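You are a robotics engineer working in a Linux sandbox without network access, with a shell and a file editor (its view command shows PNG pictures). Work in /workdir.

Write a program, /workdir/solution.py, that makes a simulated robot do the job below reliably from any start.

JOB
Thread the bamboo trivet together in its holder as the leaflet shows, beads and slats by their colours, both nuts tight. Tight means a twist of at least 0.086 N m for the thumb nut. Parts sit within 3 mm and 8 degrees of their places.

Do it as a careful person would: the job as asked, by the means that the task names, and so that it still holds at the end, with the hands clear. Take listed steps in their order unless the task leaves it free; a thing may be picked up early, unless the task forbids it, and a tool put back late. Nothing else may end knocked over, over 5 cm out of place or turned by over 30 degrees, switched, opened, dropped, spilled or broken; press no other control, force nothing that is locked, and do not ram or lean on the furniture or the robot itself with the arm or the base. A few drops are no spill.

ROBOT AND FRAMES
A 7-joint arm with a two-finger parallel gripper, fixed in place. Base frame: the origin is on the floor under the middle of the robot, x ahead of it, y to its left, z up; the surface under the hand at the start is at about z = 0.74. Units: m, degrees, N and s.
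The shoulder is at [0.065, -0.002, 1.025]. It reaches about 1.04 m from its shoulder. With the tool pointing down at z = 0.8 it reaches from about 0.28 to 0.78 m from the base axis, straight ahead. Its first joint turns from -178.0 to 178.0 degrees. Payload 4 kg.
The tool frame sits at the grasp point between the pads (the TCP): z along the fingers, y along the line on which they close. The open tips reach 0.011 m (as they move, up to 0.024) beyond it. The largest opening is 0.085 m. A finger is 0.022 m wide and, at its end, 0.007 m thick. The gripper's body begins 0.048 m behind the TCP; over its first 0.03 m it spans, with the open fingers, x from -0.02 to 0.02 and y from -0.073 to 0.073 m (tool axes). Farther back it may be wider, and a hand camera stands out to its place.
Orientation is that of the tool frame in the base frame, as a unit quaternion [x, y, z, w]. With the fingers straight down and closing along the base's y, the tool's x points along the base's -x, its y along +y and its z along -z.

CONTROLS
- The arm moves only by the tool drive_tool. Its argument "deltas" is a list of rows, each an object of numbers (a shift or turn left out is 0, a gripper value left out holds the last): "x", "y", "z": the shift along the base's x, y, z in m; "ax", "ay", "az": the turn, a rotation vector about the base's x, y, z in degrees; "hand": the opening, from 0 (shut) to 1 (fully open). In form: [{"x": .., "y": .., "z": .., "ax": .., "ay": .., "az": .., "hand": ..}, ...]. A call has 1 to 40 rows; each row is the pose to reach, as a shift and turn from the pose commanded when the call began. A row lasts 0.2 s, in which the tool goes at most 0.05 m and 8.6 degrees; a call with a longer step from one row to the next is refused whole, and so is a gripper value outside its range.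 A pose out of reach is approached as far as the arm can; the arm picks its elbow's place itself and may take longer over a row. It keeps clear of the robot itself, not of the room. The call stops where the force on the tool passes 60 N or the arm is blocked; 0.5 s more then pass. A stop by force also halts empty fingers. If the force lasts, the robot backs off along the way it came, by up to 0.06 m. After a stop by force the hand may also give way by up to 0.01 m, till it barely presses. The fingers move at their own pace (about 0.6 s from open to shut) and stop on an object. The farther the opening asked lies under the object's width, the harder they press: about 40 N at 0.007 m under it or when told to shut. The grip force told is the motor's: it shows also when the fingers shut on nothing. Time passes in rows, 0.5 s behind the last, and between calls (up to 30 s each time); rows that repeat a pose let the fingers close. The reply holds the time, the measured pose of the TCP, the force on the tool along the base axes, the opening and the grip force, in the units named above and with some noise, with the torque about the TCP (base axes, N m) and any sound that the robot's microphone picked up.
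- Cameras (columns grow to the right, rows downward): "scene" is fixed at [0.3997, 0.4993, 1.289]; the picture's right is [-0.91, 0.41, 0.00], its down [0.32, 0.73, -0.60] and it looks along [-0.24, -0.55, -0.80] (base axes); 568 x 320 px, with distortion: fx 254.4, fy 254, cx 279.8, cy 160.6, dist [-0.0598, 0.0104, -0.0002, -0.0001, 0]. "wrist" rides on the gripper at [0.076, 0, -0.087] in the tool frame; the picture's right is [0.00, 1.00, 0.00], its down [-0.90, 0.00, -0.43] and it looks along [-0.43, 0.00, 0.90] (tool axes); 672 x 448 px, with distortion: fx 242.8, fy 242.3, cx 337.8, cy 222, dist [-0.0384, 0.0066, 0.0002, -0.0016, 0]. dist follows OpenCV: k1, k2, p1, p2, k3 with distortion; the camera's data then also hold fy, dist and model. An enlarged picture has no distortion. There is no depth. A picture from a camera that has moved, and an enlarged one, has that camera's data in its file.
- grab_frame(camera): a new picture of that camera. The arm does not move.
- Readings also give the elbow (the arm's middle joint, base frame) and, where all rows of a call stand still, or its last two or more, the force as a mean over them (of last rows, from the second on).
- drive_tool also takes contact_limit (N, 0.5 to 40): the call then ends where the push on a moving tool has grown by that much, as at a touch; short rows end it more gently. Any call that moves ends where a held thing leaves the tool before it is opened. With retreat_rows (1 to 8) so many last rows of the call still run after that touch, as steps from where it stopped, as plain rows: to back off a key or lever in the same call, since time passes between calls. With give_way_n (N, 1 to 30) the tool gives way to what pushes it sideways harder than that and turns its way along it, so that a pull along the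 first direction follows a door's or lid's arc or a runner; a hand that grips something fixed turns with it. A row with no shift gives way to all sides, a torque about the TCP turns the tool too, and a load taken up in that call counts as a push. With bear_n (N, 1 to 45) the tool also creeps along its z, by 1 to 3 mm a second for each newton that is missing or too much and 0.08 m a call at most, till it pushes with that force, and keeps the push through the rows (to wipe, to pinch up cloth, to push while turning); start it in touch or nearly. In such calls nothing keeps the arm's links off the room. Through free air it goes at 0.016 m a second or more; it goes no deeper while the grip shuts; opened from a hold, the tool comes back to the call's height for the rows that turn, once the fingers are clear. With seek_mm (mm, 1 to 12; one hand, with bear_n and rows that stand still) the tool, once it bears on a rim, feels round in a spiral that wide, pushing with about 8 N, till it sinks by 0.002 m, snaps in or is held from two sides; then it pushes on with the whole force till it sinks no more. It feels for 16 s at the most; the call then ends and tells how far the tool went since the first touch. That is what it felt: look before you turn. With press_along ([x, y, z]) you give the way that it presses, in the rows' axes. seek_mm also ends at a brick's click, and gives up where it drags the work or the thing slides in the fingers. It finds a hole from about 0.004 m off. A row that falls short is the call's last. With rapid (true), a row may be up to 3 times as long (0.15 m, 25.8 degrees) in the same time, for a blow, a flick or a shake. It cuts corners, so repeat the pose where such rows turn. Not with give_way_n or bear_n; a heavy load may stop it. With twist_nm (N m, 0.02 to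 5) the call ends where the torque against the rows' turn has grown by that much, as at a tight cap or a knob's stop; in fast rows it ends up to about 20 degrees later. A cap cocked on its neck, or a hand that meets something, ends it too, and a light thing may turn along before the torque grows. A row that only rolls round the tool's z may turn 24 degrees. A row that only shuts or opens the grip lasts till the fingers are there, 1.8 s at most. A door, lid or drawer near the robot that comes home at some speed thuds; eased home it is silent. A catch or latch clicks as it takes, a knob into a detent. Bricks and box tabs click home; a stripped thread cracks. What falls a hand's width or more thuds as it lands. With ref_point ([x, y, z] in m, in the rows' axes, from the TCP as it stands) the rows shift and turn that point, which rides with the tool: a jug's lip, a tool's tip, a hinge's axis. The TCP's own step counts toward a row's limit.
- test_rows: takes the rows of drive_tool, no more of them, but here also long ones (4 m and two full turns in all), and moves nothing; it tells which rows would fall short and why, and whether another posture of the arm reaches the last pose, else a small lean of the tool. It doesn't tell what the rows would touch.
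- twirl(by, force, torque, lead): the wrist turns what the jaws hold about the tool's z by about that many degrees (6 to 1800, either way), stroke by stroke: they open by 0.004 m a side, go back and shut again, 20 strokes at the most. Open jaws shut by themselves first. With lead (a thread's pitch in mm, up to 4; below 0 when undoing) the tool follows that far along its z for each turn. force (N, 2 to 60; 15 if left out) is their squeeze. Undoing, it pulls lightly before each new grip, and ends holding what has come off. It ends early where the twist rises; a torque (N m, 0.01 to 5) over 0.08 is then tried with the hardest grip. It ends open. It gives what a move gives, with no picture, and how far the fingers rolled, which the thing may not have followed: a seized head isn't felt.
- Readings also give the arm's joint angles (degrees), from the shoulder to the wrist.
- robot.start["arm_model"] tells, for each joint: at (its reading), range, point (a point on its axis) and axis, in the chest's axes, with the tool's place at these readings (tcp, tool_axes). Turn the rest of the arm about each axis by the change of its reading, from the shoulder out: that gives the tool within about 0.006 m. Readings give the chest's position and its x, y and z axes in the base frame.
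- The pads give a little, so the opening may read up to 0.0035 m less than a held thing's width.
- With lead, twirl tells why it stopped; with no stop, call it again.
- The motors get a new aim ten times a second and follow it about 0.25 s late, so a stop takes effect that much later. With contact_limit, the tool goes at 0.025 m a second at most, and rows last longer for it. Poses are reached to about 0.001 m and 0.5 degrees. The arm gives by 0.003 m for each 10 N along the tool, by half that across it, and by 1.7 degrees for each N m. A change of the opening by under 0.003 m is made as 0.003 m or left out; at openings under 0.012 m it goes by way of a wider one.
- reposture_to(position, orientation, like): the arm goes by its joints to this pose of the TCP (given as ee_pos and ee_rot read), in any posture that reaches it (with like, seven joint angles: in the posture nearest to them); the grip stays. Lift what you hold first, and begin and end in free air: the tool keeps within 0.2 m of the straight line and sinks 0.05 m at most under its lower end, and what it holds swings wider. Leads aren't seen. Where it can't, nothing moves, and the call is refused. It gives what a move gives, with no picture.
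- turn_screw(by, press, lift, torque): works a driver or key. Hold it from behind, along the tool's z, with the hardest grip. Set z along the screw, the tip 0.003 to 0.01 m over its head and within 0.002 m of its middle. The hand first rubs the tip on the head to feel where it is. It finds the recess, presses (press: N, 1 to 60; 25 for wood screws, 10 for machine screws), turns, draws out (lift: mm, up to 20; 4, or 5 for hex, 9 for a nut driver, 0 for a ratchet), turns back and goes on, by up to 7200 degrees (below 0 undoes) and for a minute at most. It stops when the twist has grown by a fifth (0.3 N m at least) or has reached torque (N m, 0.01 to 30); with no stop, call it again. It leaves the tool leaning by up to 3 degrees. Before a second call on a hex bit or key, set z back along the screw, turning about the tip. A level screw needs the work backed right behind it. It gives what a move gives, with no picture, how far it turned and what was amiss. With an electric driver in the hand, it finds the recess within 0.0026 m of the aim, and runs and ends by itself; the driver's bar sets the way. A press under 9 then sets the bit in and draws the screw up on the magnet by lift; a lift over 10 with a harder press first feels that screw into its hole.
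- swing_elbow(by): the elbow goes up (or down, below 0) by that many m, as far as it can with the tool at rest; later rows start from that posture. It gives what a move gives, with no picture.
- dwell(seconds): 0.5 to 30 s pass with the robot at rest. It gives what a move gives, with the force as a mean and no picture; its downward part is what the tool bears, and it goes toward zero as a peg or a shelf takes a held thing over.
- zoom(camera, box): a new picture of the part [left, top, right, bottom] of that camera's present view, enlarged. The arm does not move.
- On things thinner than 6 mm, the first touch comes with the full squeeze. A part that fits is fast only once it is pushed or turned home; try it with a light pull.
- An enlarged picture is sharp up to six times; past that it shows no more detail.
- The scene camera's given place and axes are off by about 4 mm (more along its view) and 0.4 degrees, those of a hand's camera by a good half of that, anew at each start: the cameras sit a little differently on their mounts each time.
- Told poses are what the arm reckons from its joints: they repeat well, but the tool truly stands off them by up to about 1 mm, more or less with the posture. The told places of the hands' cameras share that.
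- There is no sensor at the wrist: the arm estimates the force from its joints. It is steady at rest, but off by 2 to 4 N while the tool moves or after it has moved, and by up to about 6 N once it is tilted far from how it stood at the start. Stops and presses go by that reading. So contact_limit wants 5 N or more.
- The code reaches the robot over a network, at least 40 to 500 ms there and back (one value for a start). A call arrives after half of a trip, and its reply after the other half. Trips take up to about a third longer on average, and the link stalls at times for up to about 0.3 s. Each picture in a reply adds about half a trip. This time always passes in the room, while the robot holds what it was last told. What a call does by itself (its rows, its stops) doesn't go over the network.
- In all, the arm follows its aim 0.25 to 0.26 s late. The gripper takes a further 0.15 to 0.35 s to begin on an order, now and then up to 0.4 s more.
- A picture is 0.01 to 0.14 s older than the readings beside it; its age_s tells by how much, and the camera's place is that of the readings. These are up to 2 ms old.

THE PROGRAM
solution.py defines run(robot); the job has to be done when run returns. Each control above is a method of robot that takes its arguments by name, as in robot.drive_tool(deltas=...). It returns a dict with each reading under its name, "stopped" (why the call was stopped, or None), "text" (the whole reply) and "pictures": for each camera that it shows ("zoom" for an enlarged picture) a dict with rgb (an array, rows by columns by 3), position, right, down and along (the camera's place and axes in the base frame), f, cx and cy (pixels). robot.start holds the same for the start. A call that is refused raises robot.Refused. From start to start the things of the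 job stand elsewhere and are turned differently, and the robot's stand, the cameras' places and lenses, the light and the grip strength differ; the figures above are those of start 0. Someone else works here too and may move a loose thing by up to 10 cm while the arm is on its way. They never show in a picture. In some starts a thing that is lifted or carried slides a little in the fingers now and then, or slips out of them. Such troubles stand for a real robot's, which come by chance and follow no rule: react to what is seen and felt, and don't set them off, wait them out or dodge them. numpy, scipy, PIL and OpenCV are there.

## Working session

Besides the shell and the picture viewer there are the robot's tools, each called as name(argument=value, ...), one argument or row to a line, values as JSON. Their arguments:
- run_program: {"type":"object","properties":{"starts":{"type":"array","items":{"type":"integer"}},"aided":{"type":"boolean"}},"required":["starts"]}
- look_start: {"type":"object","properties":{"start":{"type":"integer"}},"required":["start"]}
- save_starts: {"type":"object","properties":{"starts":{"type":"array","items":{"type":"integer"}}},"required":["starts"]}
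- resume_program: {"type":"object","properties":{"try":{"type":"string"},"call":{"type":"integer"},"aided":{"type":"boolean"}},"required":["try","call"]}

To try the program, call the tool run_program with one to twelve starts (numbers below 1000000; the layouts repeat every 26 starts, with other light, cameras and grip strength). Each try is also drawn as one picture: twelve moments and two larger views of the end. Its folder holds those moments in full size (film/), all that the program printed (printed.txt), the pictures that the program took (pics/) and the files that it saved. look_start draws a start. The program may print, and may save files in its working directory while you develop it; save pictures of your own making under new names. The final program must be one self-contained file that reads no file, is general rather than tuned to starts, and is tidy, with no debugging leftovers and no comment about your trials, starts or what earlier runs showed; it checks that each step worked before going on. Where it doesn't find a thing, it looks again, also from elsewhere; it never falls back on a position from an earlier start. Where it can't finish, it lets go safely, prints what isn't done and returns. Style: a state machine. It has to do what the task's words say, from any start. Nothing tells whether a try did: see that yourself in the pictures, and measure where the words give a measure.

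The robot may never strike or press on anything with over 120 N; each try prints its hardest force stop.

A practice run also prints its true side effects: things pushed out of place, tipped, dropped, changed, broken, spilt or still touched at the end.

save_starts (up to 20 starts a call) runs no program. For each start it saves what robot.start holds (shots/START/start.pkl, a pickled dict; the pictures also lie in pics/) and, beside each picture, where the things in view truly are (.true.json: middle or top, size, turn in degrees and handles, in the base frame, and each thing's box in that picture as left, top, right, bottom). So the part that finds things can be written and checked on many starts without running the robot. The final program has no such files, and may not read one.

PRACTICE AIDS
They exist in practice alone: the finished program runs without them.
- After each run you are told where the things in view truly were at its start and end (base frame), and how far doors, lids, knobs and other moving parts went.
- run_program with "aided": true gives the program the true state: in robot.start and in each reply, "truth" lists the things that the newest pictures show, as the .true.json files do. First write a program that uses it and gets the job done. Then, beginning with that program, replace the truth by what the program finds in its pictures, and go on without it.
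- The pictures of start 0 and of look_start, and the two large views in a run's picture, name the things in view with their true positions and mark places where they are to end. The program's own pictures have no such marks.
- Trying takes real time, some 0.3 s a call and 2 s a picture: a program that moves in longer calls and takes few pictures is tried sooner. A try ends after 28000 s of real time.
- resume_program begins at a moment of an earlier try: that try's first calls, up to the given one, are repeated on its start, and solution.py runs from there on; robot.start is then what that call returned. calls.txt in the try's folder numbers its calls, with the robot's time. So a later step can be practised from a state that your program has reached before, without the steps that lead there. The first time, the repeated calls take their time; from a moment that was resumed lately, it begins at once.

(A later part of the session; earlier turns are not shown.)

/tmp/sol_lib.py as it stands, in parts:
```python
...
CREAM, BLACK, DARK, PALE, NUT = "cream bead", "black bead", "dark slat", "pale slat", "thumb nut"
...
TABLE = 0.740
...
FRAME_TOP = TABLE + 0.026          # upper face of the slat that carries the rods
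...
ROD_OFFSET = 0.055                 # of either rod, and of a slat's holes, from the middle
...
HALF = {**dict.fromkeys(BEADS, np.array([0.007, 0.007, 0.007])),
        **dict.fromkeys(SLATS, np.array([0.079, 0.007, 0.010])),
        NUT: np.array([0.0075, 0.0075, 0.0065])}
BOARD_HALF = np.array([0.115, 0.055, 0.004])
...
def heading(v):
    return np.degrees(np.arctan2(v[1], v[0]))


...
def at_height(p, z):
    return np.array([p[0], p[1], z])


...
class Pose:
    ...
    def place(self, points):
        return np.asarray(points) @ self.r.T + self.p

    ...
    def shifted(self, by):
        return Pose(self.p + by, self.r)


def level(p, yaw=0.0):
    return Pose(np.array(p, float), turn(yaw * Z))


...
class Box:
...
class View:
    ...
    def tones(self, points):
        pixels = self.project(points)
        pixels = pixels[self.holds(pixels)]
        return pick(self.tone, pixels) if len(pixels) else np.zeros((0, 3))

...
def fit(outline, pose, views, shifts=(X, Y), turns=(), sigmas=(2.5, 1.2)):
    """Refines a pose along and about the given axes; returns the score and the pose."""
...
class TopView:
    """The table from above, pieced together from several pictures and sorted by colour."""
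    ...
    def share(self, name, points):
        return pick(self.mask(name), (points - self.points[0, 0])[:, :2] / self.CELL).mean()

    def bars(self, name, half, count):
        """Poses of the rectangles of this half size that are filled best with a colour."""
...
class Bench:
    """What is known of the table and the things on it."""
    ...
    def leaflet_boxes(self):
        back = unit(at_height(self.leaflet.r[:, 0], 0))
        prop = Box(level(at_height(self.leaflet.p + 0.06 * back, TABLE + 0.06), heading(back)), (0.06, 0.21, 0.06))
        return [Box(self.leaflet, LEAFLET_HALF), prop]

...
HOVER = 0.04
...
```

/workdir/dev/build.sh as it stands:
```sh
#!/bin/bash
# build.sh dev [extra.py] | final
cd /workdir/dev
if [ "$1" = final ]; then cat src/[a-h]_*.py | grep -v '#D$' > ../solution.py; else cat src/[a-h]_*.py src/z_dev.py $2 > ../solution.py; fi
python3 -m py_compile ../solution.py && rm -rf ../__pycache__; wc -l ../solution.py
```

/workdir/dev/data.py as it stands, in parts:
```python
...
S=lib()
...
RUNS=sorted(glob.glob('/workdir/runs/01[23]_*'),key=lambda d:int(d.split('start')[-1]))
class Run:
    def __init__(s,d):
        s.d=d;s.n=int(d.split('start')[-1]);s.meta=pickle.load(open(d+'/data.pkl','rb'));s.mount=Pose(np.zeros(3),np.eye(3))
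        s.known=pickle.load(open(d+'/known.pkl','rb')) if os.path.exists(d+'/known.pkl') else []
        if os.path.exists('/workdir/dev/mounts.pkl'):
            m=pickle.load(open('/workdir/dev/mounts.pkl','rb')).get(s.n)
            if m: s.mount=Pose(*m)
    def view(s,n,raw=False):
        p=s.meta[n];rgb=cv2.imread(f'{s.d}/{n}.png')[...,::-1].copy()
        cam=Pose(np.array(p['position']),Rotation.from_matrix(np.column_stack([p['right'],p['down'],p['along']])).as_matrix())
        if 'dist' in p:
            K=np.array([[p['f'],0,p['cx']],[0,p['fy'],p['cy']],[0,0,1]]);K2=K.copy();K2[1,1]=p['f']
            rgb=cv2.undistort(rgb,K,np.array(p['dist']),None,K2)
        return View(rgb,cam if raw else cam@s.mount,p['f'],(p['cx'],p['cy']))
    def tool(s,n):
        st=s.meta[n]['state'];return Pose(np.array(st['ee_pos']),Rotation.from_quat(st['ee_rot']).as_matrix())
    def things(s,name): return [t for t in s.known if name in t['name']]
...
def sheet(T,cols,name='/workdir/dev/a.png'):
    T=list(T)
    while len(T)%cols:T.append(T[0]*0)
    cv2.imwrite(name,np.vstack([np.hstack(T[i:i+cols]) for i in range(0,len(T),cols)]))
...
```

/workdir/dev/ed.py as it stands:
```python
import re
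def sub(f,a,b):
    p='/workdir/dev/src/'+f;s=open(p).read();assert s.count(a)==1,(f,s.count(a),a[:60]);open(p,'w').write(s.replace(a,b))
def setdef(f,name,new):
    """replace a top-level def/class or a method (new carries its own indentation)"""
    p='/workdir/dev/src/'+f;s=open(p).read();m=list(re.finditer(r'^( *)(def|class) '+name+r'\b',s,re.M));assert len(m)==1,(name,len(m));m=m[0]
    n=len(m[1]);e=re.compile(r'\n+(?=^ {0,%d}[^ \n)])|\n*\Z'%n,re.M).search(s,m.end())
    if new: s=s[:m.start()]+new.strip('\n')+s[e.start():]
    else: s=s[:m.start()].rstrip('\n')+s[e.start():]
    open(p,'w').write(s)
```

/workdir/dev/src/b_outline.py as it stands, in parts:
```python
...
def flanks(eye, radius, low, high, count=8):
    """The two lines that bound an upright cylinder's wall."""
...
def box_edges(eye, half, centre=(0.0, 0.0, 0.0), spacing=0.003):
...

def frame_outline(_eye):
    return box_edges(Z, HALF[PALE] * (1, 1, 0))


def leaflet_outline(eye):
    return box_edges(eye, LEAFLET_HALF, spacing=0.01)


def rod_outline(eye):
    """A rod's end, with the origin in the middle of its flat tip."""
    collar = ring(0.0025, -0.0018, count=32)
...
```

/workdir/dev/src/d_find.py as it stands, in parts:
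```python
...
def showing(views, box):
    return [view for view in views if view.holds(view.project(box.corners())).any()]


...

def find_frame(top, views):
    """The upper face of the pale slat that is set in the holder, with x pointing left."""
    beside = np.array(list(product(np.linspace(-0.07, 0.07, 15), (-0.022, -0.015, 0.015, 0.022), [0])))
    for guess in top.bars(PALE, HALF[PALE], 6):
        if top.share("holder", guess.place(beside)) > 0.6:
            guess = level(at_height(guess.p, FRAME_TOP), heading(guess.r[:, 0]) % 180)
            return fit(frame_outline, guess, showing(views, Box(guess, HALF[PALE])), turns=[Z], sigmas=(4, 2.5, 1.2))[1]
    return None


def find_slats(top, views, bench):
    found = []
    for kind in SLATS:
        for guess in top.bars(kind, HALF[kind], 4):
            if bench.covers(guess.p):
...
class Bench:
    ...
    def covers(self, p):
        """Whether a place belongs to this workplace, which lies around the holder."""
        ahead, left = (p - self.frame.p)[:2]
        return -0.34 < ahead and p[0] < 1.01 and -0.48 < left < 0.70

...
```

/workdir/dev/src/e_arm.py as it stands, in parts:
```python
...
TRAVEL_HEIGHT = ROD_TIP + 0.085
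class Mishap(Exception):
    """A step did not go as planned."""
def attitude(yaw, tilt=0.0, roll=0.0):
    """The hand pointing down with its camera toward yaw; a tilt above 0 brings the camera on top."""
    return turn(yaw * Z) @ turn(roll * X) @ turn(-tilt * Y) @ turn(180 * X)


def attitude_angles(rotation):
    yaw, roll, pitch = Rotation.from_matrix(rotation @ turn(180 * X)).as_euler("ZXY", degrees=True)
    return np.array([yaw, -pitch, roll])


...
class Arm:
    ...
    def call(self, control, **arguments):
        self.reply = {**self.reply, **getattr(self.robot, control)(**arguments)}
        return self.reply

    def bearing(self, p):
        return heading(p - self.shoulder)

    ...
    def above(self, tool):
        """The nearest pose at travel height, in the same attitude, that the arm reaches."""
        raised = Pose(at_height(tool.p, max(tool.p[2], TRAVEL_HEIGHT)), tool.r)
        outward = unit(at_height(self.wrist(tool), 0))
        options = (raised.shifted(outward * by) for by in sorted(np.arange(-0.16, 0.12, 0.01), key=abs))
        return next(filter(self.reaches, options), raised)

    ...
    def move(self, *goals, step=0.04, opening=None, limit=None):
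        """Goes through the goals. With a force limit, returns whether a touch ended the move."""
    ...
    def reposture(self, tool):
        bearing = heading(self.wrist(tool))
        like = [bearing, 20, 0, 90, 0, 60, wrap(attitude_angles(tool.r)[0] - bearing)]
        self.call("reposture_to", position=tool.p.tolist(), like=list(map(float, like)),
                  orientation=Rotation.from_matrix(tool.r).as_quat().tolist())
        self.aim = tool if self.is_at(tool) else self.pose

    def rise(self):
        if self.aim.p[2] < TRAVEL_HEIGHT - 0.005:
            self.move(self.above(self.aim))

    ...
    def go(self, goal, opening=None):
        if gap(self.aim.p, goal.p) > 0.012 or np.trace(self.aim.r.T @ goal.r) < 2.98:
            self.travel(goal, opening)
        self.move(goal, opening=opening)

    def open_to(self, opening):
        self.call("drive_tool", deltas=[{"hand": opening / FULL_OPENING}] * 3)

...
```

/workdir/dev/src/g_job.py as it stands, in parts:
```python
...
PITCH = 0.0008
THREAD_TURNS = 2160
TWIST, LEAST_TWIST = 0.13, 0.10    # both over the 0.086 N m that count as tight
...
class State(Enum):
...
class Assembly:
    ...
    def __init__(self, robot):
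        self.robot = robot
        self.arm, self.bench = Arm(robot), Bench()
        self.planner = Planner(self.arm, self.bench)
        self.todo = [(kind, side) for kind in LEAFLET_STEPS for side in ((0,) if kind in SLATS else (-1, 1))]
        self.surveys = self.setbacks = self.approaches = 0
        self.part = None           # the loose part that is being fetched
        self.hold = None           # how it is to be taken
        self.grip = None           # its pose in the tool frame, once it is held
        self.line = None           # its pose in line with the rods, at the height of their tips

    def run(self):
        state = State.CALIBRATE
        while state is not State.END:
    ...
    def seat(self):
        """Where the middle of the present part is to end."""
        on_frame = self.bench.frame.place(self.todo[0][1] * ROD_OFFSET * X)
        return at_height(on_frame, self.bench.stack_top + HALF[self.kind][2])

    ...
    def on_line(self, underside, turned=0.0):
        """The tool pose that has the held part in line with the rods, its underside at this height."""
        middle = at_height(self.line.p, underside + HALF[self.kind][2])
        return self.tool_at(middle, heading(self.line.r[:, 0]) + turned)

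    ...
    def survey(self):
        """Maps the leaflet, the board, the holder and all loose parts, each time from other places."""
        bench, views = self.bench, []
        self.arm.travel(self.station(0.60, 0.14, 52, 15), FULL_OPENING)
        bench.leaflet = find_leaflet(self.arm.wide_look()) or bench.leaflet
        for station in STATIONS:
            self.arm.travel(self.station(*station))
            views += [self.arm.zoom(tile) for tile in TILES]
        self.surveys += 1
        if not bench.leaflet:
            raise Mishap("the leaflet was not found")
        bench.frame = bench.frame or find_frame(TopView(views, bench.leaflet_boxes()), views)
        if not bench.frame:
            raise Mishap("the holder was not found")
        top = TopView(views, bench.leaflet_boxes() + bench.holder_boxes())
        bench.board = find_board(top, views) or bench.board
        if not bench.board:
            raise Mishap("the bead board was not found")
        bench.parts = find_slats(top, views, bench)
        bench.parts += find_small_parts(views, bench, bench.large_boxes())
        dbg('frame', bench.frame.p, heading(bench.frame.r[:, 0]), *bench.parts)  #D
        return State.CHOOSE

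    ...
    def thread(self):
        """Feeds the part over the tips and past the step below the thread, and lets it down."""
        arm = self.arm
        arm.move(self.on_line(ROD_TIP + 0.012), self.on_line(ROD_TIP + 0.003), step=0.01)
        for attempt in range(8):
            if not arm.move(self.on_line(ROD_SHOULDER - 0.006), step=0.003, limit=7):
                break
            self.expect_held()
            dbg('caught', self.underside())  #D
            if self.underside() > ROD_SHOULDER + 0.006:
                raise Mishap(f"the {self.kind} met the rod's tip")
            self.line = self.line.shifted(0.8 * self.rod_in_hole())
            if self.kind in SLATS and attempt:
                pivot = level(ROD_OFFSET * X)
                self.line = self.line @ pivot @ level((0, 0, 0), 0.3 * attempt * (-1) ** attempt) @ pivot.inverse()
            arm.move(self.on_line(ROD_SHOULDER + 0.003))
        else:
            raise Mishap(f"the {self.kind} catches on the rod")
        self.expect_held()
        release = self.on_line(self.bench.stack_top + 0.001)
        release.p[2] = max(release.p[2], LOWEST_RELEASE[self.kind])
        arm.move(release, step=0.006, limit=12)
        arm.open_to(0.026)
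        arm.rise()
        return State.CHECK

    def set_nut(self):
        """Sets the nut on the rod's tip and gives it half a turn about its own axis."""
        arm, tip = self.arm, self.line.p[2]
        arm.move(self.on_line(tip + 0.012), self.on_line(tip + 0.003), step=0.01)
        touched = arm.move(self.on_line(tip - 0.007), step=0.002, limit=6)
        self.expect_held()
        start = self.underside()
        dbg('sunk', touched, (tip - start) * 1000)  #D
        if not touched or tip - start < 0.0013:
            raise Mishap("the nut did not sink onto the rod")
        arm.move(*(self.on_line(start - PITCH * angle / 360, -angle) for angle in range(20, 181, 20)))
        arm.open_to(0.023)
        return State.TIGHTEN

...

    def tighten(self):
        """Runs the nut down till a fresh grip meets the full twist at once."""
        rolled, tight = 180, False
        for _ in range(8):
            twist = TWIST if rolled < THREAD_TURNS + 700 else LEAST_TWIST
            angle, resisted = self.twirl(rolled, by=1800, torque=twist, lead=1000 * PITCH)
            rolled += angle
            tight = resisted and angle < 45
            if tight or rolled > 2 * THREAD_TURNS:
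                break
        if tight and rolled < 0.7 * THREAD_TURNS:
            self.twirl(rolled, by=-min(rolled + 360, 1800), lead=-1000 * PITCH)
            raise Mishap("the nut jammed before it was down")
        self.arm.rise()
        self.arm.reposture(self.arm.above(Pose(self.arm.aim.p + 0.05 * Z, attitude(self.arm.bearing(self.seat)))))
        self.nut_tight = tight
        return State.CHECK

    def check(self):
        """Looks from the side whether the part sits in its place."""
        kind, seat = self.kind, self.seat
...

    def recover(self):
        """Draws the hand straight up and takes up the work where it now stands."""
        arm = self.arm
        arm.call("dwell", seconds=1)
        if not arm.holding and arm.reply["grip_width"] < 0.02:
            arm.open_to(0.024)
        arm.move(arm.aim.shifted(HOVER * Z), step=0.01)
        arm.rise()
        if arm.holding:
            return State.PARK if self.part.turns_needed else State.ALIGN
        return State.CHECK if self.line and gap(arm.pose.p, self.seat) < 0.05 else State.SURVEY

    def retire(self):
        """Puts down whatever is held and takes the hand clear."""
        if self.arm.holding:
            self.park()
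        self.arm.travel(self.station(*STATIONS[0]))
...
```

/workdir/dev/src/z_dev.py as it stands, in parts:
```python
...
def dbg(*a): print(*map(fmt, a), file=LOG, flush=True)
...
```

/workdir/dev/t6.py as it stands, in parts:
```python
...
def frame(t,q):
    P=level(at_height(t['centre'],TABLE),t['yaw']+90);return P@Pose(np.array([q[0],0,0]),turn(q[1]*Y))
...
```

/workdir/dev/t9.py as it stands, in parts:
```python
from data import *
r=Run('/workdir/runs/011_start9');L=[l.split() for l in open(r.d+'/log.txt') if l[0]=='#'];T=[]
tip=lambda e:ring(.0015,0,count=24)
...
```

```bash
cd /workdir/dev; python3 - <<'E'
s=open('data.py').read()
s=s.replace("""        s.d=d;s.n=int""","""        if not d.startswith('/'): d=glob.glob(f'/workdir/runs/{d}')[0]
        s.d=d;s.n=int""")
s=s.replace("""            if m: s.mount=Pose(*m)
""","""            if m: s.mount=Pose(*m)
        if 'mount' in s.meta: s.mount=Pose(*s.meta['mount'])
    def bench(s):
        b=Bench();b.leaflet,b.board,b.frame=[q and Pose(*q) for q in s.meta['bench']];return b
    def names(s,a,b): return [k for k in s.meta if k[0]=='p' and k[1:].isdigit() and a<=int(k[1:])<=b]
""")
s=s.replace("""        p=s.meta[n];rgb=cv2.imread(f'{s.d}/{n}.png')[...,::-1].copy()""","""        if isinstance(n,int): n=f'p{n:03d}'
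        p=s.meta[n];rgb=cv2.imread(glob.glob(f'{s.d}/{n}.[pj][np]g')[0])[...,::-1].copy()""")
s=s.replace("""        st=s.meta[n]['state']""","""        if isinstance(n,int): n=f'p{n:03d}'
        st=s.meta[n]['state']""")
open('data.py','w').write(s)
E
cat > t12.py <<'E'
from data import *
r=Run('017_start9');b=r.bench()
T=[]
for a,z in ((7,25),(31,49)):
    views=[r.view(n) for n in r.names(a,z)]
    top=TopView(views,b.leaflet_boxes())
    pal=np.array([[255,255,255],[200,200,200],[60,60,60],[255,150,0],[20,50,120],[120,200,240],[0,200,255]],np.uint8)
    T.append(pal[top.colours].transpose(1,0,2)[::-1,::-1])
    beside = np.array(list(product(np.linspace(-0.07, 0.07, 15), (-0.022, -0.015, 0.015, 0.022), [0])))
    for g in top.bars(PALE,HALF[PALE],6): print(g.p,heading(g.r[:,0]),top.share('holder',g.place(beside)),top.share('shade',g.place(beside)))
    for v in views:
        t=v.tones(b.frame.place(beside)-.012*Z)
        if len(t)>10: print('tone',np.median(t,axis=0))
sheet(T,2)
E
python3 t12.py
```

```text
[ 0.63 -0.18  0.76] 116.00000000000001 0.0024739583 0.046614584
[ 0.45 -0.4   0.76] 92.0 0.0036458333 0.030419922
[ 0.54 -0.18  0.76] 92.0 0.598112 0.3732422
tone [-0.49 -0.01 -0.09]
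tone [-0.51 -0.03 -0.12]
[ 0.63 -0.18  0.76] 116.00000000000001 0.0 0.0
[ 0.45 -0.4   0.76] 92.0 0.0 0.046354167
[ 0.54 -0.17  0.76] 92.0 0.9697103 0.030289713
tone [-0.87 -0.02 -0.09]
tone [-1.05 -0.03 -0.09]
tone [-0.6  -0.05 -0.12]
```

View /workdir/dev/a.png

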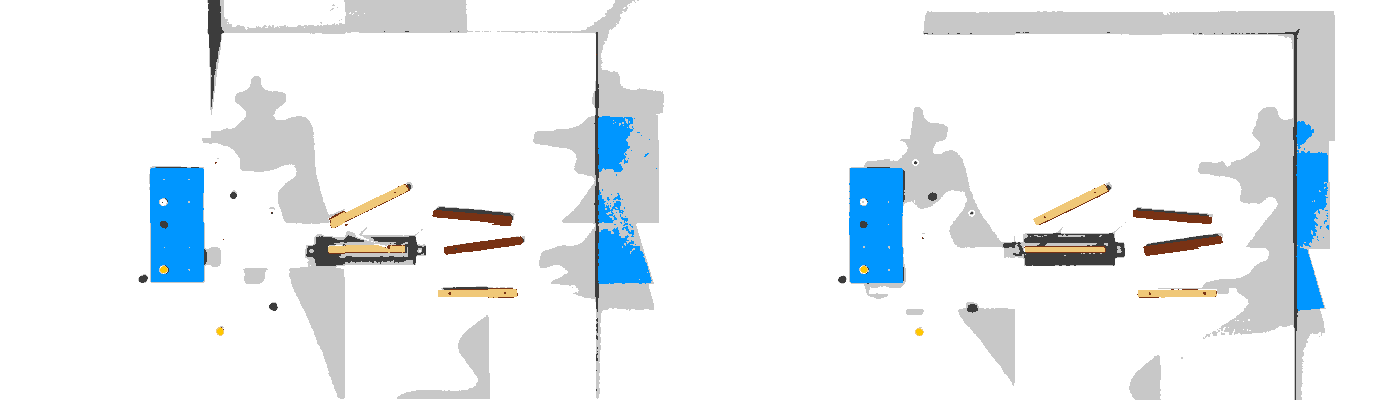

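```bash
cd /workdir/dev; python3 - <<'E'
from ed import *
setdef('b_outline.py','frame_outline','''
def frame_outline(_eye):
    return box_edges(Z, HALF[PALE] * (1, 1, 0))


def rods_outline(eye):
    """Both rods as they stand on the frame."""
    feet = np.outer((1, -1), ROD_OFFSET * X)
    return np.concatenate([line + foot for foot in feet for line in flanks(eye - foot, 0.0025, 0.005, 0.13, 30)])
''')
setdef('d_find.py','find_board','''
def find_board(top, views, bench):
    for guess in top.bars("board", BOARD_HALF, 3):
        if bench.covers(guess.p):
            guess.p[2] = TABLE + BOARD_HALF[2]
            seen = showing(views, Box(guess, BOARD_HALF))
            return fit(board_outline, guess, seen, turns=[Z], sigmas=(6, 2.5, 1.2))[1]
    return None
''')
setdef('d_find.py','find_frame','''
def find_frame(top, views):
    """The upper face of the pale slat that is set in the holder and bears the rods, with x pointing left."""
    beside = np.array(list(product(np.linspace(-0.07, 0.07, 15), (-0.022, -0.015, 0.015, 0.022), [0])))
    found = [(0.75, None)]
    for guess in top.bars(PALE, HALF[PALE], 6):
        in_holder = top.share("holder", guess.place(beside)) + 0.5 * top.share("shade", guess.place(beside))
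        guess = level(at_height(guess.p, FRAME_TOP), heading(guess.r[:, 0]) % 180)
        seen = showing(views, Box(guess, HALF[PALE]))
        pose = fit(frame_outline, guess, seen, turns=[Z], sigmas=(4, 2.5, 1.2))[1]
        found.append((0.5 * in_holder + fit(rods_outline, pose, seen)[0], pose))
        dbg('frame?', in_holder, found[-1][0])  #D
    return max(found, key=score_of)[1]
''')
sub('g_job.py','find_board(top, views)','find_board(top, views, bench)')
E
cat > t12.py <<'E'
from data import *
S.dbg=lambda *a: print('  %.2f/%.2f'%a[1:],end='')
print(Run(RUNS[0]).meta.keys())
r=Run('017_start9');b=r.bench()
for a,z in ((7,25),(31,49)):
    views=[r.view(n) for n in r.names(a,z)]
    f=find_frame(TopView(views,b.leaflet_boxes()),views);print(f and f.p)
E
python3 t12.py; cat t7.py
```

```text
dict_keys(['s0', 's0t0', 's0t1', 's0t2', 's0t3', 'fing0', 's1', 's1t0', 's1t1', 's1t2', 's1t3', 'leafw', 'leaf', 's2', 's2t0', 's2t1', 's2t2', 's2t3', 's3', 's3t0', 's3t1', 's3t2', 's3t3', 'fing3', 'midL', 'midR', 'midw', 'rodR', 'rodL', 'A0', 'B0', 'A1', 'B1', 'A2', 'B2', 'A3', 'B3', 'A4', 'B4', 'A5', 'B5'])
  0.03/0.13  0.02/0.07  0.78/1.12[ 0.54 -0.17  0.77]
  0.00/0.07  0.02/0.22  0.98/1.34[ 0.54 -0.17  0.77]
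from data import *
import time
from multiprocessing import Pool
cv2.setNumThreads(1)
def one(d):
    r=Run(d);V=[r.view(n) for n in r.meta if n[0]=='s' and 't' in n];b=Bench();o=[];t0=time.time()
    b.leaflet=find_leaflet(r.view('leafw'));t1=time.time()
    if b.leaflet is None: return f'{r.n} no leaflet'
    L=r.things('leaflet');o.append(f"L{((b.leaflet.p-L[0]['centre'])[:2]*1000+(21,0)).round()}" if L else 'L?')
    top=TopView(V,b.leaflet_boxes());b.board=find_board(top,V);b.frame=find_frame(top,V)
    if b.frame is None: return f'{r.n} no frame'
    for n,p in(('board',b.board),('frame',b.frame)):
        t=r.things(n)[0];o.append(f"{n}{((p.p-t['centre'])[:2]*1000).round(1)}{wrap(heading(p.r[:,0])-t['yaw'],90):.1f}")
    pickle.dump([(q.p,q.r) for q in(b.leaflet,b.board,b.frame)],open(d+"/bench.pkl","wb"));fixed=b.leaflet_boxes()+b.holder_boxes();top=TopView(V,fixed)
    P=find_slats(top,V,b);t2=time.time();P+=find_small_parts(V,b,fixed+[p.box for p in P]);t3=time.time()
    o.append(f't {t1-t0:.0f} {t2-t1:.0f} {t3-t2:.0f}');used=[];sc=[];er=[]
    for t in r.known:
        if t['name'] not in HALF: continue
        m=[p for p in P if gap(p.pose.p,t['centre'])<.008]
        if not m: o.append(f"\n   MISS {t['name']} {t['centre']} {t['tilt']}");continue
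        p=m[0];used.append(p);sc.append(p.score);er.append(np.linalg.norm(p.pose.p-t['centre'])*1000)
        if p.kind!=t['name'] or (p.pose.r[2,2]<.5)!=(t['tilt']>45) or er[-1]>3.5: o.append(f"\n   BAD {t['name']} {t['centre']} {t['tilt']} -> {p.kind} {p.pose.p*1000} {p.pose.r[2,2]:.0f} {p.score:.2f}")
    o.append(f'\n   true min {np.sort(sc)[:3]} err {np.mean(er):.1f} false '+' '.join(f'{p.kind[:2]}{p.score:.2f}{(p.pose.p[:2]*1000).round()}' for p in P if p not in used and p.score>.2))
    return f'{r.n} '+' '.join(o)
with Pool(2) as p:
    for l in p.imap(one,[d for d in RUNS if len(sys.argv)<2 or d.split('start')[-1] in sys.argv[1:]]): print(l)
```

```bash
cd /workdir/dev; cat > t12.py <<'E'
from data import *
from multiprocessing import Pool
cv2.setNumThreads(1)
def one(d):
    o=[];S.dbg=lambda *a: o.append('%.2f/%.2f'%a[1:])
    r=Run(d);V=[r.view(n) for n in r.meta if n[0]=='s' and 't' in n];b=Bench();b.leaflet=Pose(*pickle.load(open(d+'/bench.pkl','rb'))[0])
    f=find_frame(TopView(V,b.leaflet_boxes()),V);return r.n,*o,(f.p-r.things('frame')[0]['centre'])[:2]*1000
with Pool(2) as p:
    for l in p.imap(one,RUNS): print(*l)
E
python3 t12.py
python3 - <<'E'
from ed import *
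f='g_job.py'
sub(f,"""at the height of their tips
""","""at the height of their tips
        self.released = False      # whether it has been let go on the rods
        self.rolled = 0.0          # how far a nut has been turned
""")
sub(f,"""        arm.open_to(0.026)
        arm.rise()
        return State.CHECK""","""        self.released = True
        arm.open_to(0.026)
        arm.rise()
        return State.CHECK""")
sub(f,"""        arm.move(*(self.on_line(start - PITCH""","""        self.released, self.rolled = True, 180
        arm.move(*(self.on_line(start - PITCH""")
setdef(f,'twirl','''
    def twirl(self, **arguments):
        """Centres the open fingers on the nut and turns it; returns how far, and whether the twist rose."""
        height = self.seat[2] + 0.021 + PITCH * max(THREAD_TURNS - self.rolled, 0) / 360
        self.arm.go(Pose(at_height(self.line.p, height), attitude(attitude_angles(self.arm.aim.r)[0])), 0.023)
        reply = self.arm.call("twirl", **arguments)
        self.arm.aim = self.arm.pose
        return abs(reply["fingers rolled"]), "torque asked" in (reply["stopped"] or "")
''')
setdef(f,'tighten','''
    def tighten(self):
        """Runs the nut down till a fresh grip meets the full twist at once."""
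        for _ in range(8):
            twist = TWIST if self.rolled < THREAD_TURNS + 700 else LEAST_TWIST
            angle, resisted = self.twirl(by=1800, torque=twist, lead=1000 * PITCH)
            self.rolled += angle
            dbg('rolled', self.rolled, resisted)  #D
            if resisted and angle < 45:
                break
        else:
            raise Mishap("the nut has not come tight")
        if self.rolled < 0.7 * THREAD_TURNS:
            self.twirl(by=-min(self.rolled + 360, 1800), lead=-1000 * PITCH)
            self.released = False
            raise Mishap("the nut jammed before it was down")
        self.arm.rise()
        self.arm.reposture(self.arm.above(Pose(self.arm.aim.p + 0.05 * Z, attitude(self.arm.bearing(self.seat)))))
        return State.CHECK
''')
sub(f,"""                self.setbacks = self.approaches = 0
                return State.CHOOSE if self.todo else State.RETIRE
        self.setbacks += 1
        print(f"check: the {kind} is not in its place")
        return State.SURVEY""","""                self.setbacks = self.approaches = 0
                self.released = False
                return State.CHOOSE if self.todo else State.RETIRE
        self.released = False
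        raise Mishap(f"the {kind} is not in its place")""")
setdef(f,'recover','''
    def recover(self):
        """Draws the hand straight up and takes up the work where it now stands."""
        arm = self.arm
        arm.call("dwell", seconds=1)
        if (self.released or not arm.holding) and arm.reply["grip_width"] < 0.02:
            arm.open_to(0.024)
        if arm.aim.p[2] < TRAVEL_HEIGHT - HOVER:
            arm.move(arm.aim.shifted(HOVER * Z), step=0.01)
        arm.rise()
        if arm.holding:
            return State.PARK if self.part.turns_needed else State.ALIGN
        if self.released:
            return State.TIGHTEN if self.kind == NUT else State.CHECK
        return State.SURVEY
''')
E
./build.sh dev
```

```text
0 0.18/0.09 0.11/0.15 0.93/1.24 [-2.69  0.25]
2 0.00/0.01 0.10/0.08 0.91/1.18 0.07/0.42 0.02/0.34 [-0.76 -0.81]
3 0.01/-0.01 0.01/0.02 0.91/1.23 [0.21 0.85]
6 0.00/0.09 0.11/0.05 1.00/1.27 [0.28 0.37]
7 0.00/0.03 0.06/0.17 0.94/1.30 [-0.23  0.51]
8 0.04/0.03 0.10/0.03 0.86/1.26 [-1.76 -1.1 ]
11 0.03/0.21 0.00/-0.04 1.00/1.38 [-0.02 -0.24]
12 0.08/0.02 0.00/0.18 0.97/1.32 [1.72 0.28]
13 0.03/0.04 0.18/0.27 0.90/1.31 [ 1.05 -0.87]
14 0.23/0.22 0.15/0.23 1.00/1.32 [1.73 0.82]
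16 0.00/0.06 0.19/0.28 0.99/1.36 [0.42 0.33]
17 0.00/-0.05 0.14/0.21 0.99/1.31 [-1.17 -2.04]
18 0.00/0.10 0.01/0.06 0.97/1.29 [0.03 3.2 ]
20 0.00/0.05 0.20/0.09 1.00/1.31 [ 0.41 -0.32]
23 0.14/0.06 0.00/0.09 0.98/1.29 [-0.51  0.87]
24 0.02/-0.03 0.14/0.38 0.99/1.29 [-0.32  0.45]
1433 ../solution.py
```

run_program(
  starts=[9,0,17,6],
  aided=true,
)

```text
start 9: the program ran to its end; ended at 1309 s after 519 calls; force stops 0; side effects: none; picture: runs/018_start9/film.png
truly, at the start (base frame, m): cream bead middle [0.715, 0.125, 0.747], turned -68.0 degrees; cream bead middle [0.613, 0.011, 0.747], turned 37.0 degrees; dark slat middle [0.549, -0.409, 0.75], turned -82.0 degrees; black bead middle [0.59, 0.23, 0.755], turned 0.0 degrees; black bead middle [0.647, 0.09, 0.747], turned 55.0 degrees; pale slat middle [0.453, -0.397, 0.75], turned -89.0 degrees; cream bead middle [0.635, 0.23, 0.755], turned 0.0 degrees; cream bead middle [0.562, 0.11, 0.747], turned 155.0 degrees; dark slat middle [0.605, -0.387, 0.75], turned 85.0 degrees; black bead middle [0.48, 0.276, 0.747], turned 144.0 degrees; black bead middle [0.424, 0.008, 0.747], turned -152.0 degrees; pale slat middle [0.629, -0.184, 0.75], turned 116.0 degrees; thumb nut middle [0.5, 0.23, 0.754], turned 0.0 degrees; thumb nut middle [0.374, 0.117, 0.746], turned 18.0 degrees; bead board middle [0.59, 0.205, 0.747], turned -90.0 degrees; trivet frame middle [0.54, -0.175, 0.827], turned -90.0 degrees
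truly, at the end (base frame, m): cream bead middle [0.54, -0.12, 0.841], turned -73.0 degrees; dark slat middle [0.54, -0.175, 0.858], turned -90.0 degrees; pale slat middle [0.54, -0.174, 0.824], turned -90.0 degrees; dark slat middle [0.54, -0.174, 0.79], turned 90.0 degrees; black bead middle [0.54, -0.12, 0.875], turned 67.0 degrees; pale slat middle [0.54, -0.175, 0.892], turned 90.0 degrees; thumb nut middle [0.54, -0.23, 0.908], turned -64.0 degrees; thumb nut middle [0.54, -0.12, 0.908], turned -43.0 degrees; bead board middle [0.59, 0.205, 0.747], turned -90.0 degrees; trivet frame middle [0.54, -0.175, 0.827], turned -90.0 degrees
thread: the black bead catches on the rod
thread: the black bead catches on the rod
thread: the black bead catches on the rod
thread: the black bead catches on the rod
The trivet is threaded and both nuts are tight.

start 0: the program ran to its end; ended at 1758 s after 943 calls; force stops 0; side effects: none; picture: runs/018_start0/film.png
truly, at the start (base frame, m): cream bead middle [0.741, 0.215, 0.747], turned 143.0 degrees; cream bead middle [0.743, 0.009, 0.747], turned -37.0 degrees; dark slat middle [0.541, -0.372, 0.75], turned -104.0 degrees; black bead middle [0.571, 0.273, 0.746], turned -6.0 degrees; black bead middle [0.586, 0.046, 0.747], turned -147.0 degrees; pale slat middle [0.45, -0.285, 0.75], turned -109.0 degrees; cream bead middle [0.51, 0.326, 0.747], turned 146.0 degrees; cream bead middle [0.631, 0.134, 0.746], turned 3.0 degrees; dark slat middle [0.68, -0.484, 0.75], turned -101.0 degrees; black bead middle [0.545, 0.23, 0.755], turned 0.0 degrees; black bead middle [0.653, -0.013, 0.747], turned 75.0 degrees; pale slat middle [0.761, -0.357, 0.75], turned 165.0 degrees; thumb nut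 middle [0.503, 0.215, 0.754], turned -119.0 degrees; thumb nut middle [0.473, 0.141, 0.748], turned 162.0 degrees
truly, at the end (base frame, m): dark slat middle [0.54, -0.175, 0.79], turned -90.0 degrees; black bead middle [0.54, -0.12, 0.875], turned -58.0 degrees; pale slat middle [0.541, -0.175, 0.824], turned -90.0 degrees; cream bead middle [0.54, -0.12, 0.841], turned -66.0 degrees; dark slat middle [0.54, -0.174, 0.858], turned -90.0 degrees; pale slat middle [0.54, -0.175, 0.892], turned 90.0 degrees; thumb nut middle [0.54, -0.12, 0.908], turned 90.0 degrees; bead board middle [0.59, 0.205, 0.747], turned -90.0 degrees
align: stopped in row 6: the held thing left the tool; the commanded pose is now the measured one
thread: the black bead catches on the rod
thread: the black bead catches on the rod
thread: the black bead catches on the rod
thread: the black bead catches on the rod
thread: the black bead catches on the rod
thread: the black bead catches on the rod
thread: the black bead catches on the rod
thread: the black bead catches on the rod
thread: the black bead catches on the rod
thread: the black bead met the rod's tip
The trivet is threaded and both nuts are tight.

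start 17: the program ran to its end; ended at 3060 s after 1436 calls; force stops 1, the hardest at 89 N; side effects: st base tipped; picture: runs/018_start17/film.png
truly, at the start (base frame, m): cream bead middle [0.769, 0.172, 0.746], turned -92.0 degrees; cream bead middle [0.79, -0.005, 0.747], turned -53.0 degrees; dark slat middle [0.546, -0.419, 0.75], turned -90.0 degrees; black bead middle [0.64, 0.18, 0.755], turned 0.0 degrees; black bead middle [0.648, 0.121, 0.755], turned -92.0 degrees; pale slat middle [0.37, -0.409, 0.75], turned -159.0 degrees; cream bead middle [0.659, 0.281, 0.747], turned -102.0 degrees; cream bead middle [0.752, 0.135, 0.755], turned -159.0 degrees; dark slat middle [0.635, -0.442, 0.75], turned -96.0 degrees; black bead middle [0.481, 0.214, 0.747], turned 25.0 degrees; black bead middle [0.615, 0.126, 0.755], turned -143.0 degrees; pale slat middle [0.739, -0.333, 0.75], turned -74.0 degrees; thumb nut middle [0.653, 0.235, 0.746], turned -58.0 degrees; thumb nut middle [0.457, -0.011, 0.746], turned -153.0 degrees; bead board middle [0.64, 0.155, 0.747], turned -90.0 degrees; trivet frame middle [0.59, -0.225, 0.827], turned -90.0 degrees
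truly, at the end (base frame, m): cream bead middle [0.481, 0.007, 0.747], turned -35.0 degrees; cream bead middle [0.392, 0.071, 0.747], turned -36.0 degrees; dark slat middle [0.466, 0.08, 0.747], turned -35.0 degrees; black bead middle [0.462, -0.02, 0.747], turned -35.0 degrees; black bead middle [0.411, 0.099, 0.748], turned -35.0 degrees; pale slat middle [0.447, 0.053, 0.747], turned 145.0 degrees; cream bead middle [0.431, 0.126, 0.747], turned -36.0 degrees; cream bead middle [0.521, 0.062, 0.748], turned -36.0 degrees; dark slat middle [0.427, 0.025, 0.747], turned -35.0 degrees; black bead middle [0.372, 0.044, 0.748], turned 144.0 degrees; black bead middle [0.501, 0.035, 0.747], turned -36.0 degrees; pale slat middle [0.408, -0.003, 0.747], turned -35.0 degrees; thumb nut middle [0.442, -0.048, 0.748], turned -36.0 degrees; thumb nut middle [0.553, 0.092, 0.746], turned 158.0 degrees; trivet frame middle [0.445, 0.05, 0.747], turned -36.0 degrees; bead board middle [0.64, 0.155, 0.747], turned -90.0 degrees
thread: the black bead catches on the rod
align: stopped in row 15: the held thing left the tool; the commanded pose is now the measured one
park: it found no way there; nothing moved
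park: it found no way there; nothing moved
park: it found no way there; nothing moved
take: stopped in row 4: the held thing left the tool; the commanded pose is now the measured one
thread: the black bead met the rod's tip
thread: the black bead met the rod's tip
thread: the black bead catches on the rod
align: stopped in row 14: the held thing left the tool; the commanded pose is now the measured one
choose: no thumb nut was found within reach
park: stopped in row 5: the held thing left the tool; the commanded pose is now the measured one
choose: no thumb nut was found within reach
set_nut: the nut did not sink onto the rod
park: stopped in row 5: the force on the tool passed its limit at 89 N (the readings are from after the stop); the commanded pose is now the measured one
recover: stopped in row 6: the held thing left the tool; the commanded pose is now the measured one
park: stopped in row 4: the held thing left the tool; the commanded pose is now the measured one
park: stopped in row 6: the held thing left the tool; the commanded pose is now the measured one
Not done: thumb nut.

start 6: the program ran to its end; ended at 1303 s after 658 calls; force stops 0; side effects: none; picture: runs/018_start6/film.png
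truly, at the start (base frame, m): cream bead middle [0.723, 0.146, 0.755], turned 52.0 degrees; dark slat middle [0.707, -0.544, 0.75], turned -97.0 degrees; black bead middle [0.601, 0.199, 0.755], turned 107.0 degrees; black bead middle [0.665, -0.043, 0.747], turned -97.0 degrees; pale slat middle [0.589, -0.488, 0.75], turned 82.0 degrees; cream bead middle [0.695, 0.188, 0.755], turned -53.0 degrees; cream bead middle [0.669, 0.101, 0.755], turned 112.0 degrees; dark slat middle [0.712, -0.309, 0.75], turned 175.0 degrees; black bead middle [0.567, 0.149, 0.755], turned -5.0 degrees; black bead middle [0.596, -0.099, 0.747], turned -25.0 degrees; pale slat middle [0.874, -0.463, 0.75], turned -20.0 degrees; thumb nut middle [0.425, -0.003, 0.746], turned 9.0 degrees; thumb nut middle [0.653, -0.12, 0.746], turned -11.0 degrees; bead board middle [0.621, 0.144, 0.747], turned -92.0 degrees; short divider middle [0.559, 0.565, 0.764], turned -90.0 degrees; short divider middle [0.595, 0.565, 0.764], turned -90.0 degrees
truly, at the end (base frame, m): dark slat middle [0.59, -0.275, 0.858], turned -90.0 degrees; black bead middle [0.591, -0.33, 0.875], turned 87.0 degrees; pale slat middle [0.59, -0.274, 0.824], turned 90.0 degrees; dark slat middle [0.59, -0.274, 0.79], turned 91.0 degrees; black bead middle [0.59, -0.22, 0.875], turned -21.0 degrees; black bead middle [0.59, -0.329, 0.807], turned -19.0 degrees; pale slat middle [0.591, -0.275, 0.892], turned -90.0 degrees; thumb nut middle [0.59, -0.22, 0.908], turned -44.0 degrees; bead board middle [0.621, 0.144, 0.747], turned -92.0 degrees
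approach: the dark slat is no longer where it was
thread: the black bead catches on the rod
thread: the black bead catches on the rod
thread: the black bead catches on the rod
thread: the black bead met the rod's tip
thread: the black bead catches on the rod
thread: the black bead catches on the rod
thread: the black bead catches on the rod
The trivet is threaded and both nuts are tight.
```

```bash
cd /workdir/dev; cat > lg.py <<'E'
import sys,glob,re
# lg.py run [a b] : condensed log, or the full lines of calls a..b
d=glob.glob(f'/workdir/runs/{sys.argv[1]}')[0];L=open(d+'/log.txt').read().split('\n')
if len(sys.argv)>2:
    a,b=int(sys.argv[2]),int(sys.argv[3]);n=0;W=int(sys.argv[4]) if len(sys.argv)>4 else 170
    for l in L:
        m=re.match(r'  #(\d+)',l)
        if m:n=int(m[1])
        if a<=n<=b:
            l=l.replace('the force on the tool changed by as much as was asked','TOUCH').replace('stopped in row','row').replace(', ',' ').replace("'",'');l=re.sub('; the commanded.*','',l)
            if W<170: l=re.sub(r' q \[.*?\]','',l)
            print(l.strip()[:W])
else:
    n=0;t=0;cur=None;o=''
    for l in L:
        m=re.match(r'  #(\d+) ([\d.]+)?',l)
        if m: n=int(m[1]);t=float(m[2] or t);continue
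        w=l.split(' ')
        if w[0]=='STATE':
            k=' '.join(w[2:])
            if k!=cur: cur=k;o+=f"\n#{n} {t:.0f}s {re.sub(r'[^a-z0-9 -]','',k)}:"
            if w[1] in('SURVEY','PARK','EXAMINE'): o+=f' {w[1]}@{n}'
        elif w[0]=='MISHAP': o+=f" !{n}[{re.sub(';.*|stopped in row ','',l[7:])[:40]}]"
        elif w[0]=='held': o+=f' h{float(w[1]):.2f}'
        elif w[0]=='caught': o+='x'
        elif w[0]=='seat': o+=f' s{float(w[1]):.2f}'
        elif w[0]=='sunk': o+=f' sunk{w[1][0]}{w[2]}'
        elif w[0]=='rolled': o+=f' r{w[1]}{w[2][0]}'
    print(o)
E
python3 lg.py 018_start17; python3 lg.py 018_start9
```

```text
#0 0s cream bead -1: SURVEY@3 h0.64 s0.59
#44 92s cream bead 1: SURVEY@47 h0.67xxx s0.62
#99 202s dark slat 0: h0.78 h1.00 s0.83
#122 248s black bead -1: h0.67xx s0.57
#148 300s black bead 1: h0.72xxxxxxxx !184[the black bead catches on the rod] h0.69x s0.59
#203 389s pale slat 0: h0.80 h0.92xxx s0.91
#235 447s cream bead -1: !243[15: the held thing left the tool] SURVEY@245 EXAMINE@267 PARK@277 h0.66 SURVEY@287 h0.68 s0.61
#329 643s cream bead 1: EXAMINE@329 PARK@339 h0.89 EXAMINE@346 PARK@356 h0.77 !360[it found no way there] PARK@361 h0.72 !363[it found no way there] PARK@364 h0.83 SURVEY@376 EXAMINE@398 PARK@408 h0.53 EXAMINE@415 PARK@425 h0.73 !429[it found no way there] PARK@430 h0.87 h0.73x s0.62
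#465 935s dark slat 0: PARK@472 h0.83 h0.74 !487[4: the held thing left the tool] SURVEY@491 h0.80 h0.97xxxx s0.42
#548 1080s black bead -1: h0.68x !561[the black bead met the rod's tip] h0.67x !570[the black bead met the rod's tip] h0.68xxxxxxxx !602[the black bead catches on the rod] h0.68 s0.60
#617 1188s black bead 1: h0.64x s0.61
#640 1235s pale slat 0: PARK@648 h0.74 h0.68 h0.81 h0.95 s0.93
#680 1305s thumb nut -1: !688[14: the held thing left the tool] SURVEY@690 h0.80 sunkT3.201 r1130F r2030F r2149T r2151T s0.74
#745 1608s thumb nut 1: PARK@756 h0.88 EXAMINE@763 PARK@776 h0.88 EXAMINE@784 !787[no thumb nut was found within reach] SURVEY@790 EXAMINE@813 PARK@823 h0.83 SURVEY@833 EXAMINE@855 PARK@866 h0.75 SURVEY@876 EXAMINE@898 PARK@909 h0.74 SURVEY@919 EXAMINE@941 PARK@952 h0.74 SURVEY@962 EXAMINE@984 PARK@994 h0.80 EXAMINE@1001 PARK@1011 h0.76 SURVEY@1021 EXAMINE@1043 PARK@1053 h0.81 EXAMINE@1060 PARK@1070 h0.73 EXAMINE@1080 PARK@1090 h0.74 SURVEY@1100 EXAMINE@1123 PARK@1133 h0.76 EXAMINE@1143 PARK@1153 !1154[5: the held thing left the tool] SURVEY@1157 EXAMINE@1180 PARK@1190 h0.73 EXAMINE@1197 PARK@1211 h0.92 EXAMINE@1218 !1221[no thumb nut was found within reach] SURVEY@1224 EXAMINE@1246 PARK@1256 h0.97 EXAMINE@1263 PARK@1273 h0.78 h0.76 sunkF3.176 !1300[the nut did not sink onto the rod] h0.74 PARK@1305 h0.74 !1308[5: the force on the tool passed its limi] !1310[6: the held thing left the tool] SURVEY@1313 EXAMINE@1335 PARK@1345 !1346[4: the held thing left the tool] SURVEY@1350 EXAMINE@1373 PARK@1383 h0.71 EXAMINE@1394 PARK@1404 h0.53 !1407[6: the held thing left the tool] SURVEY@1409

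#0 0s cream bead -1: SURVEY@3 h0.59x s0.69
#47 98s cream bead 1: SURVEY@50 h0.63 s0.65
#91 188s dark slat 0: h0.79 h1.00 s0.70
#114 234s black bead -1: h0.76xxxxxxxx !150[the black bead catches on the rod] h0.78xxxxxxxx !182[the black bead catches on the rod] h0.81x s0.66
#201 365s black bead 1: h0.76xxxxxxxx !238[the black bead catches on the rod] h0.77xx s0.57
#259 472s pale slat 0: h0.80 h0.94 s0.81
#282 517s cream bead -1: h0.67x s0.68
#304 560s cream bead 1: h0.66xx s0.74
#329 607s dark slat 0: h0.80 h1.01 s0.74
#353 654s black bead -1: h0.71 s0.61
#372 692s black bead 1: h0.67xxxxxxxx !409[the black bead catches on the rod] h0.71xxx s0.65
#433 785s pale slat 0: h0.76 h0.96 s0.86
#456 827s thumb nut -1: h0.85 sunkT2.739 r1140F r2040F r2181T r2183T s0.81
#487 1069s thumb nut 1: h0.83 sunkT2.77 r1140F r2040F r2184T r2186T s0.79
#518 1305s :
```

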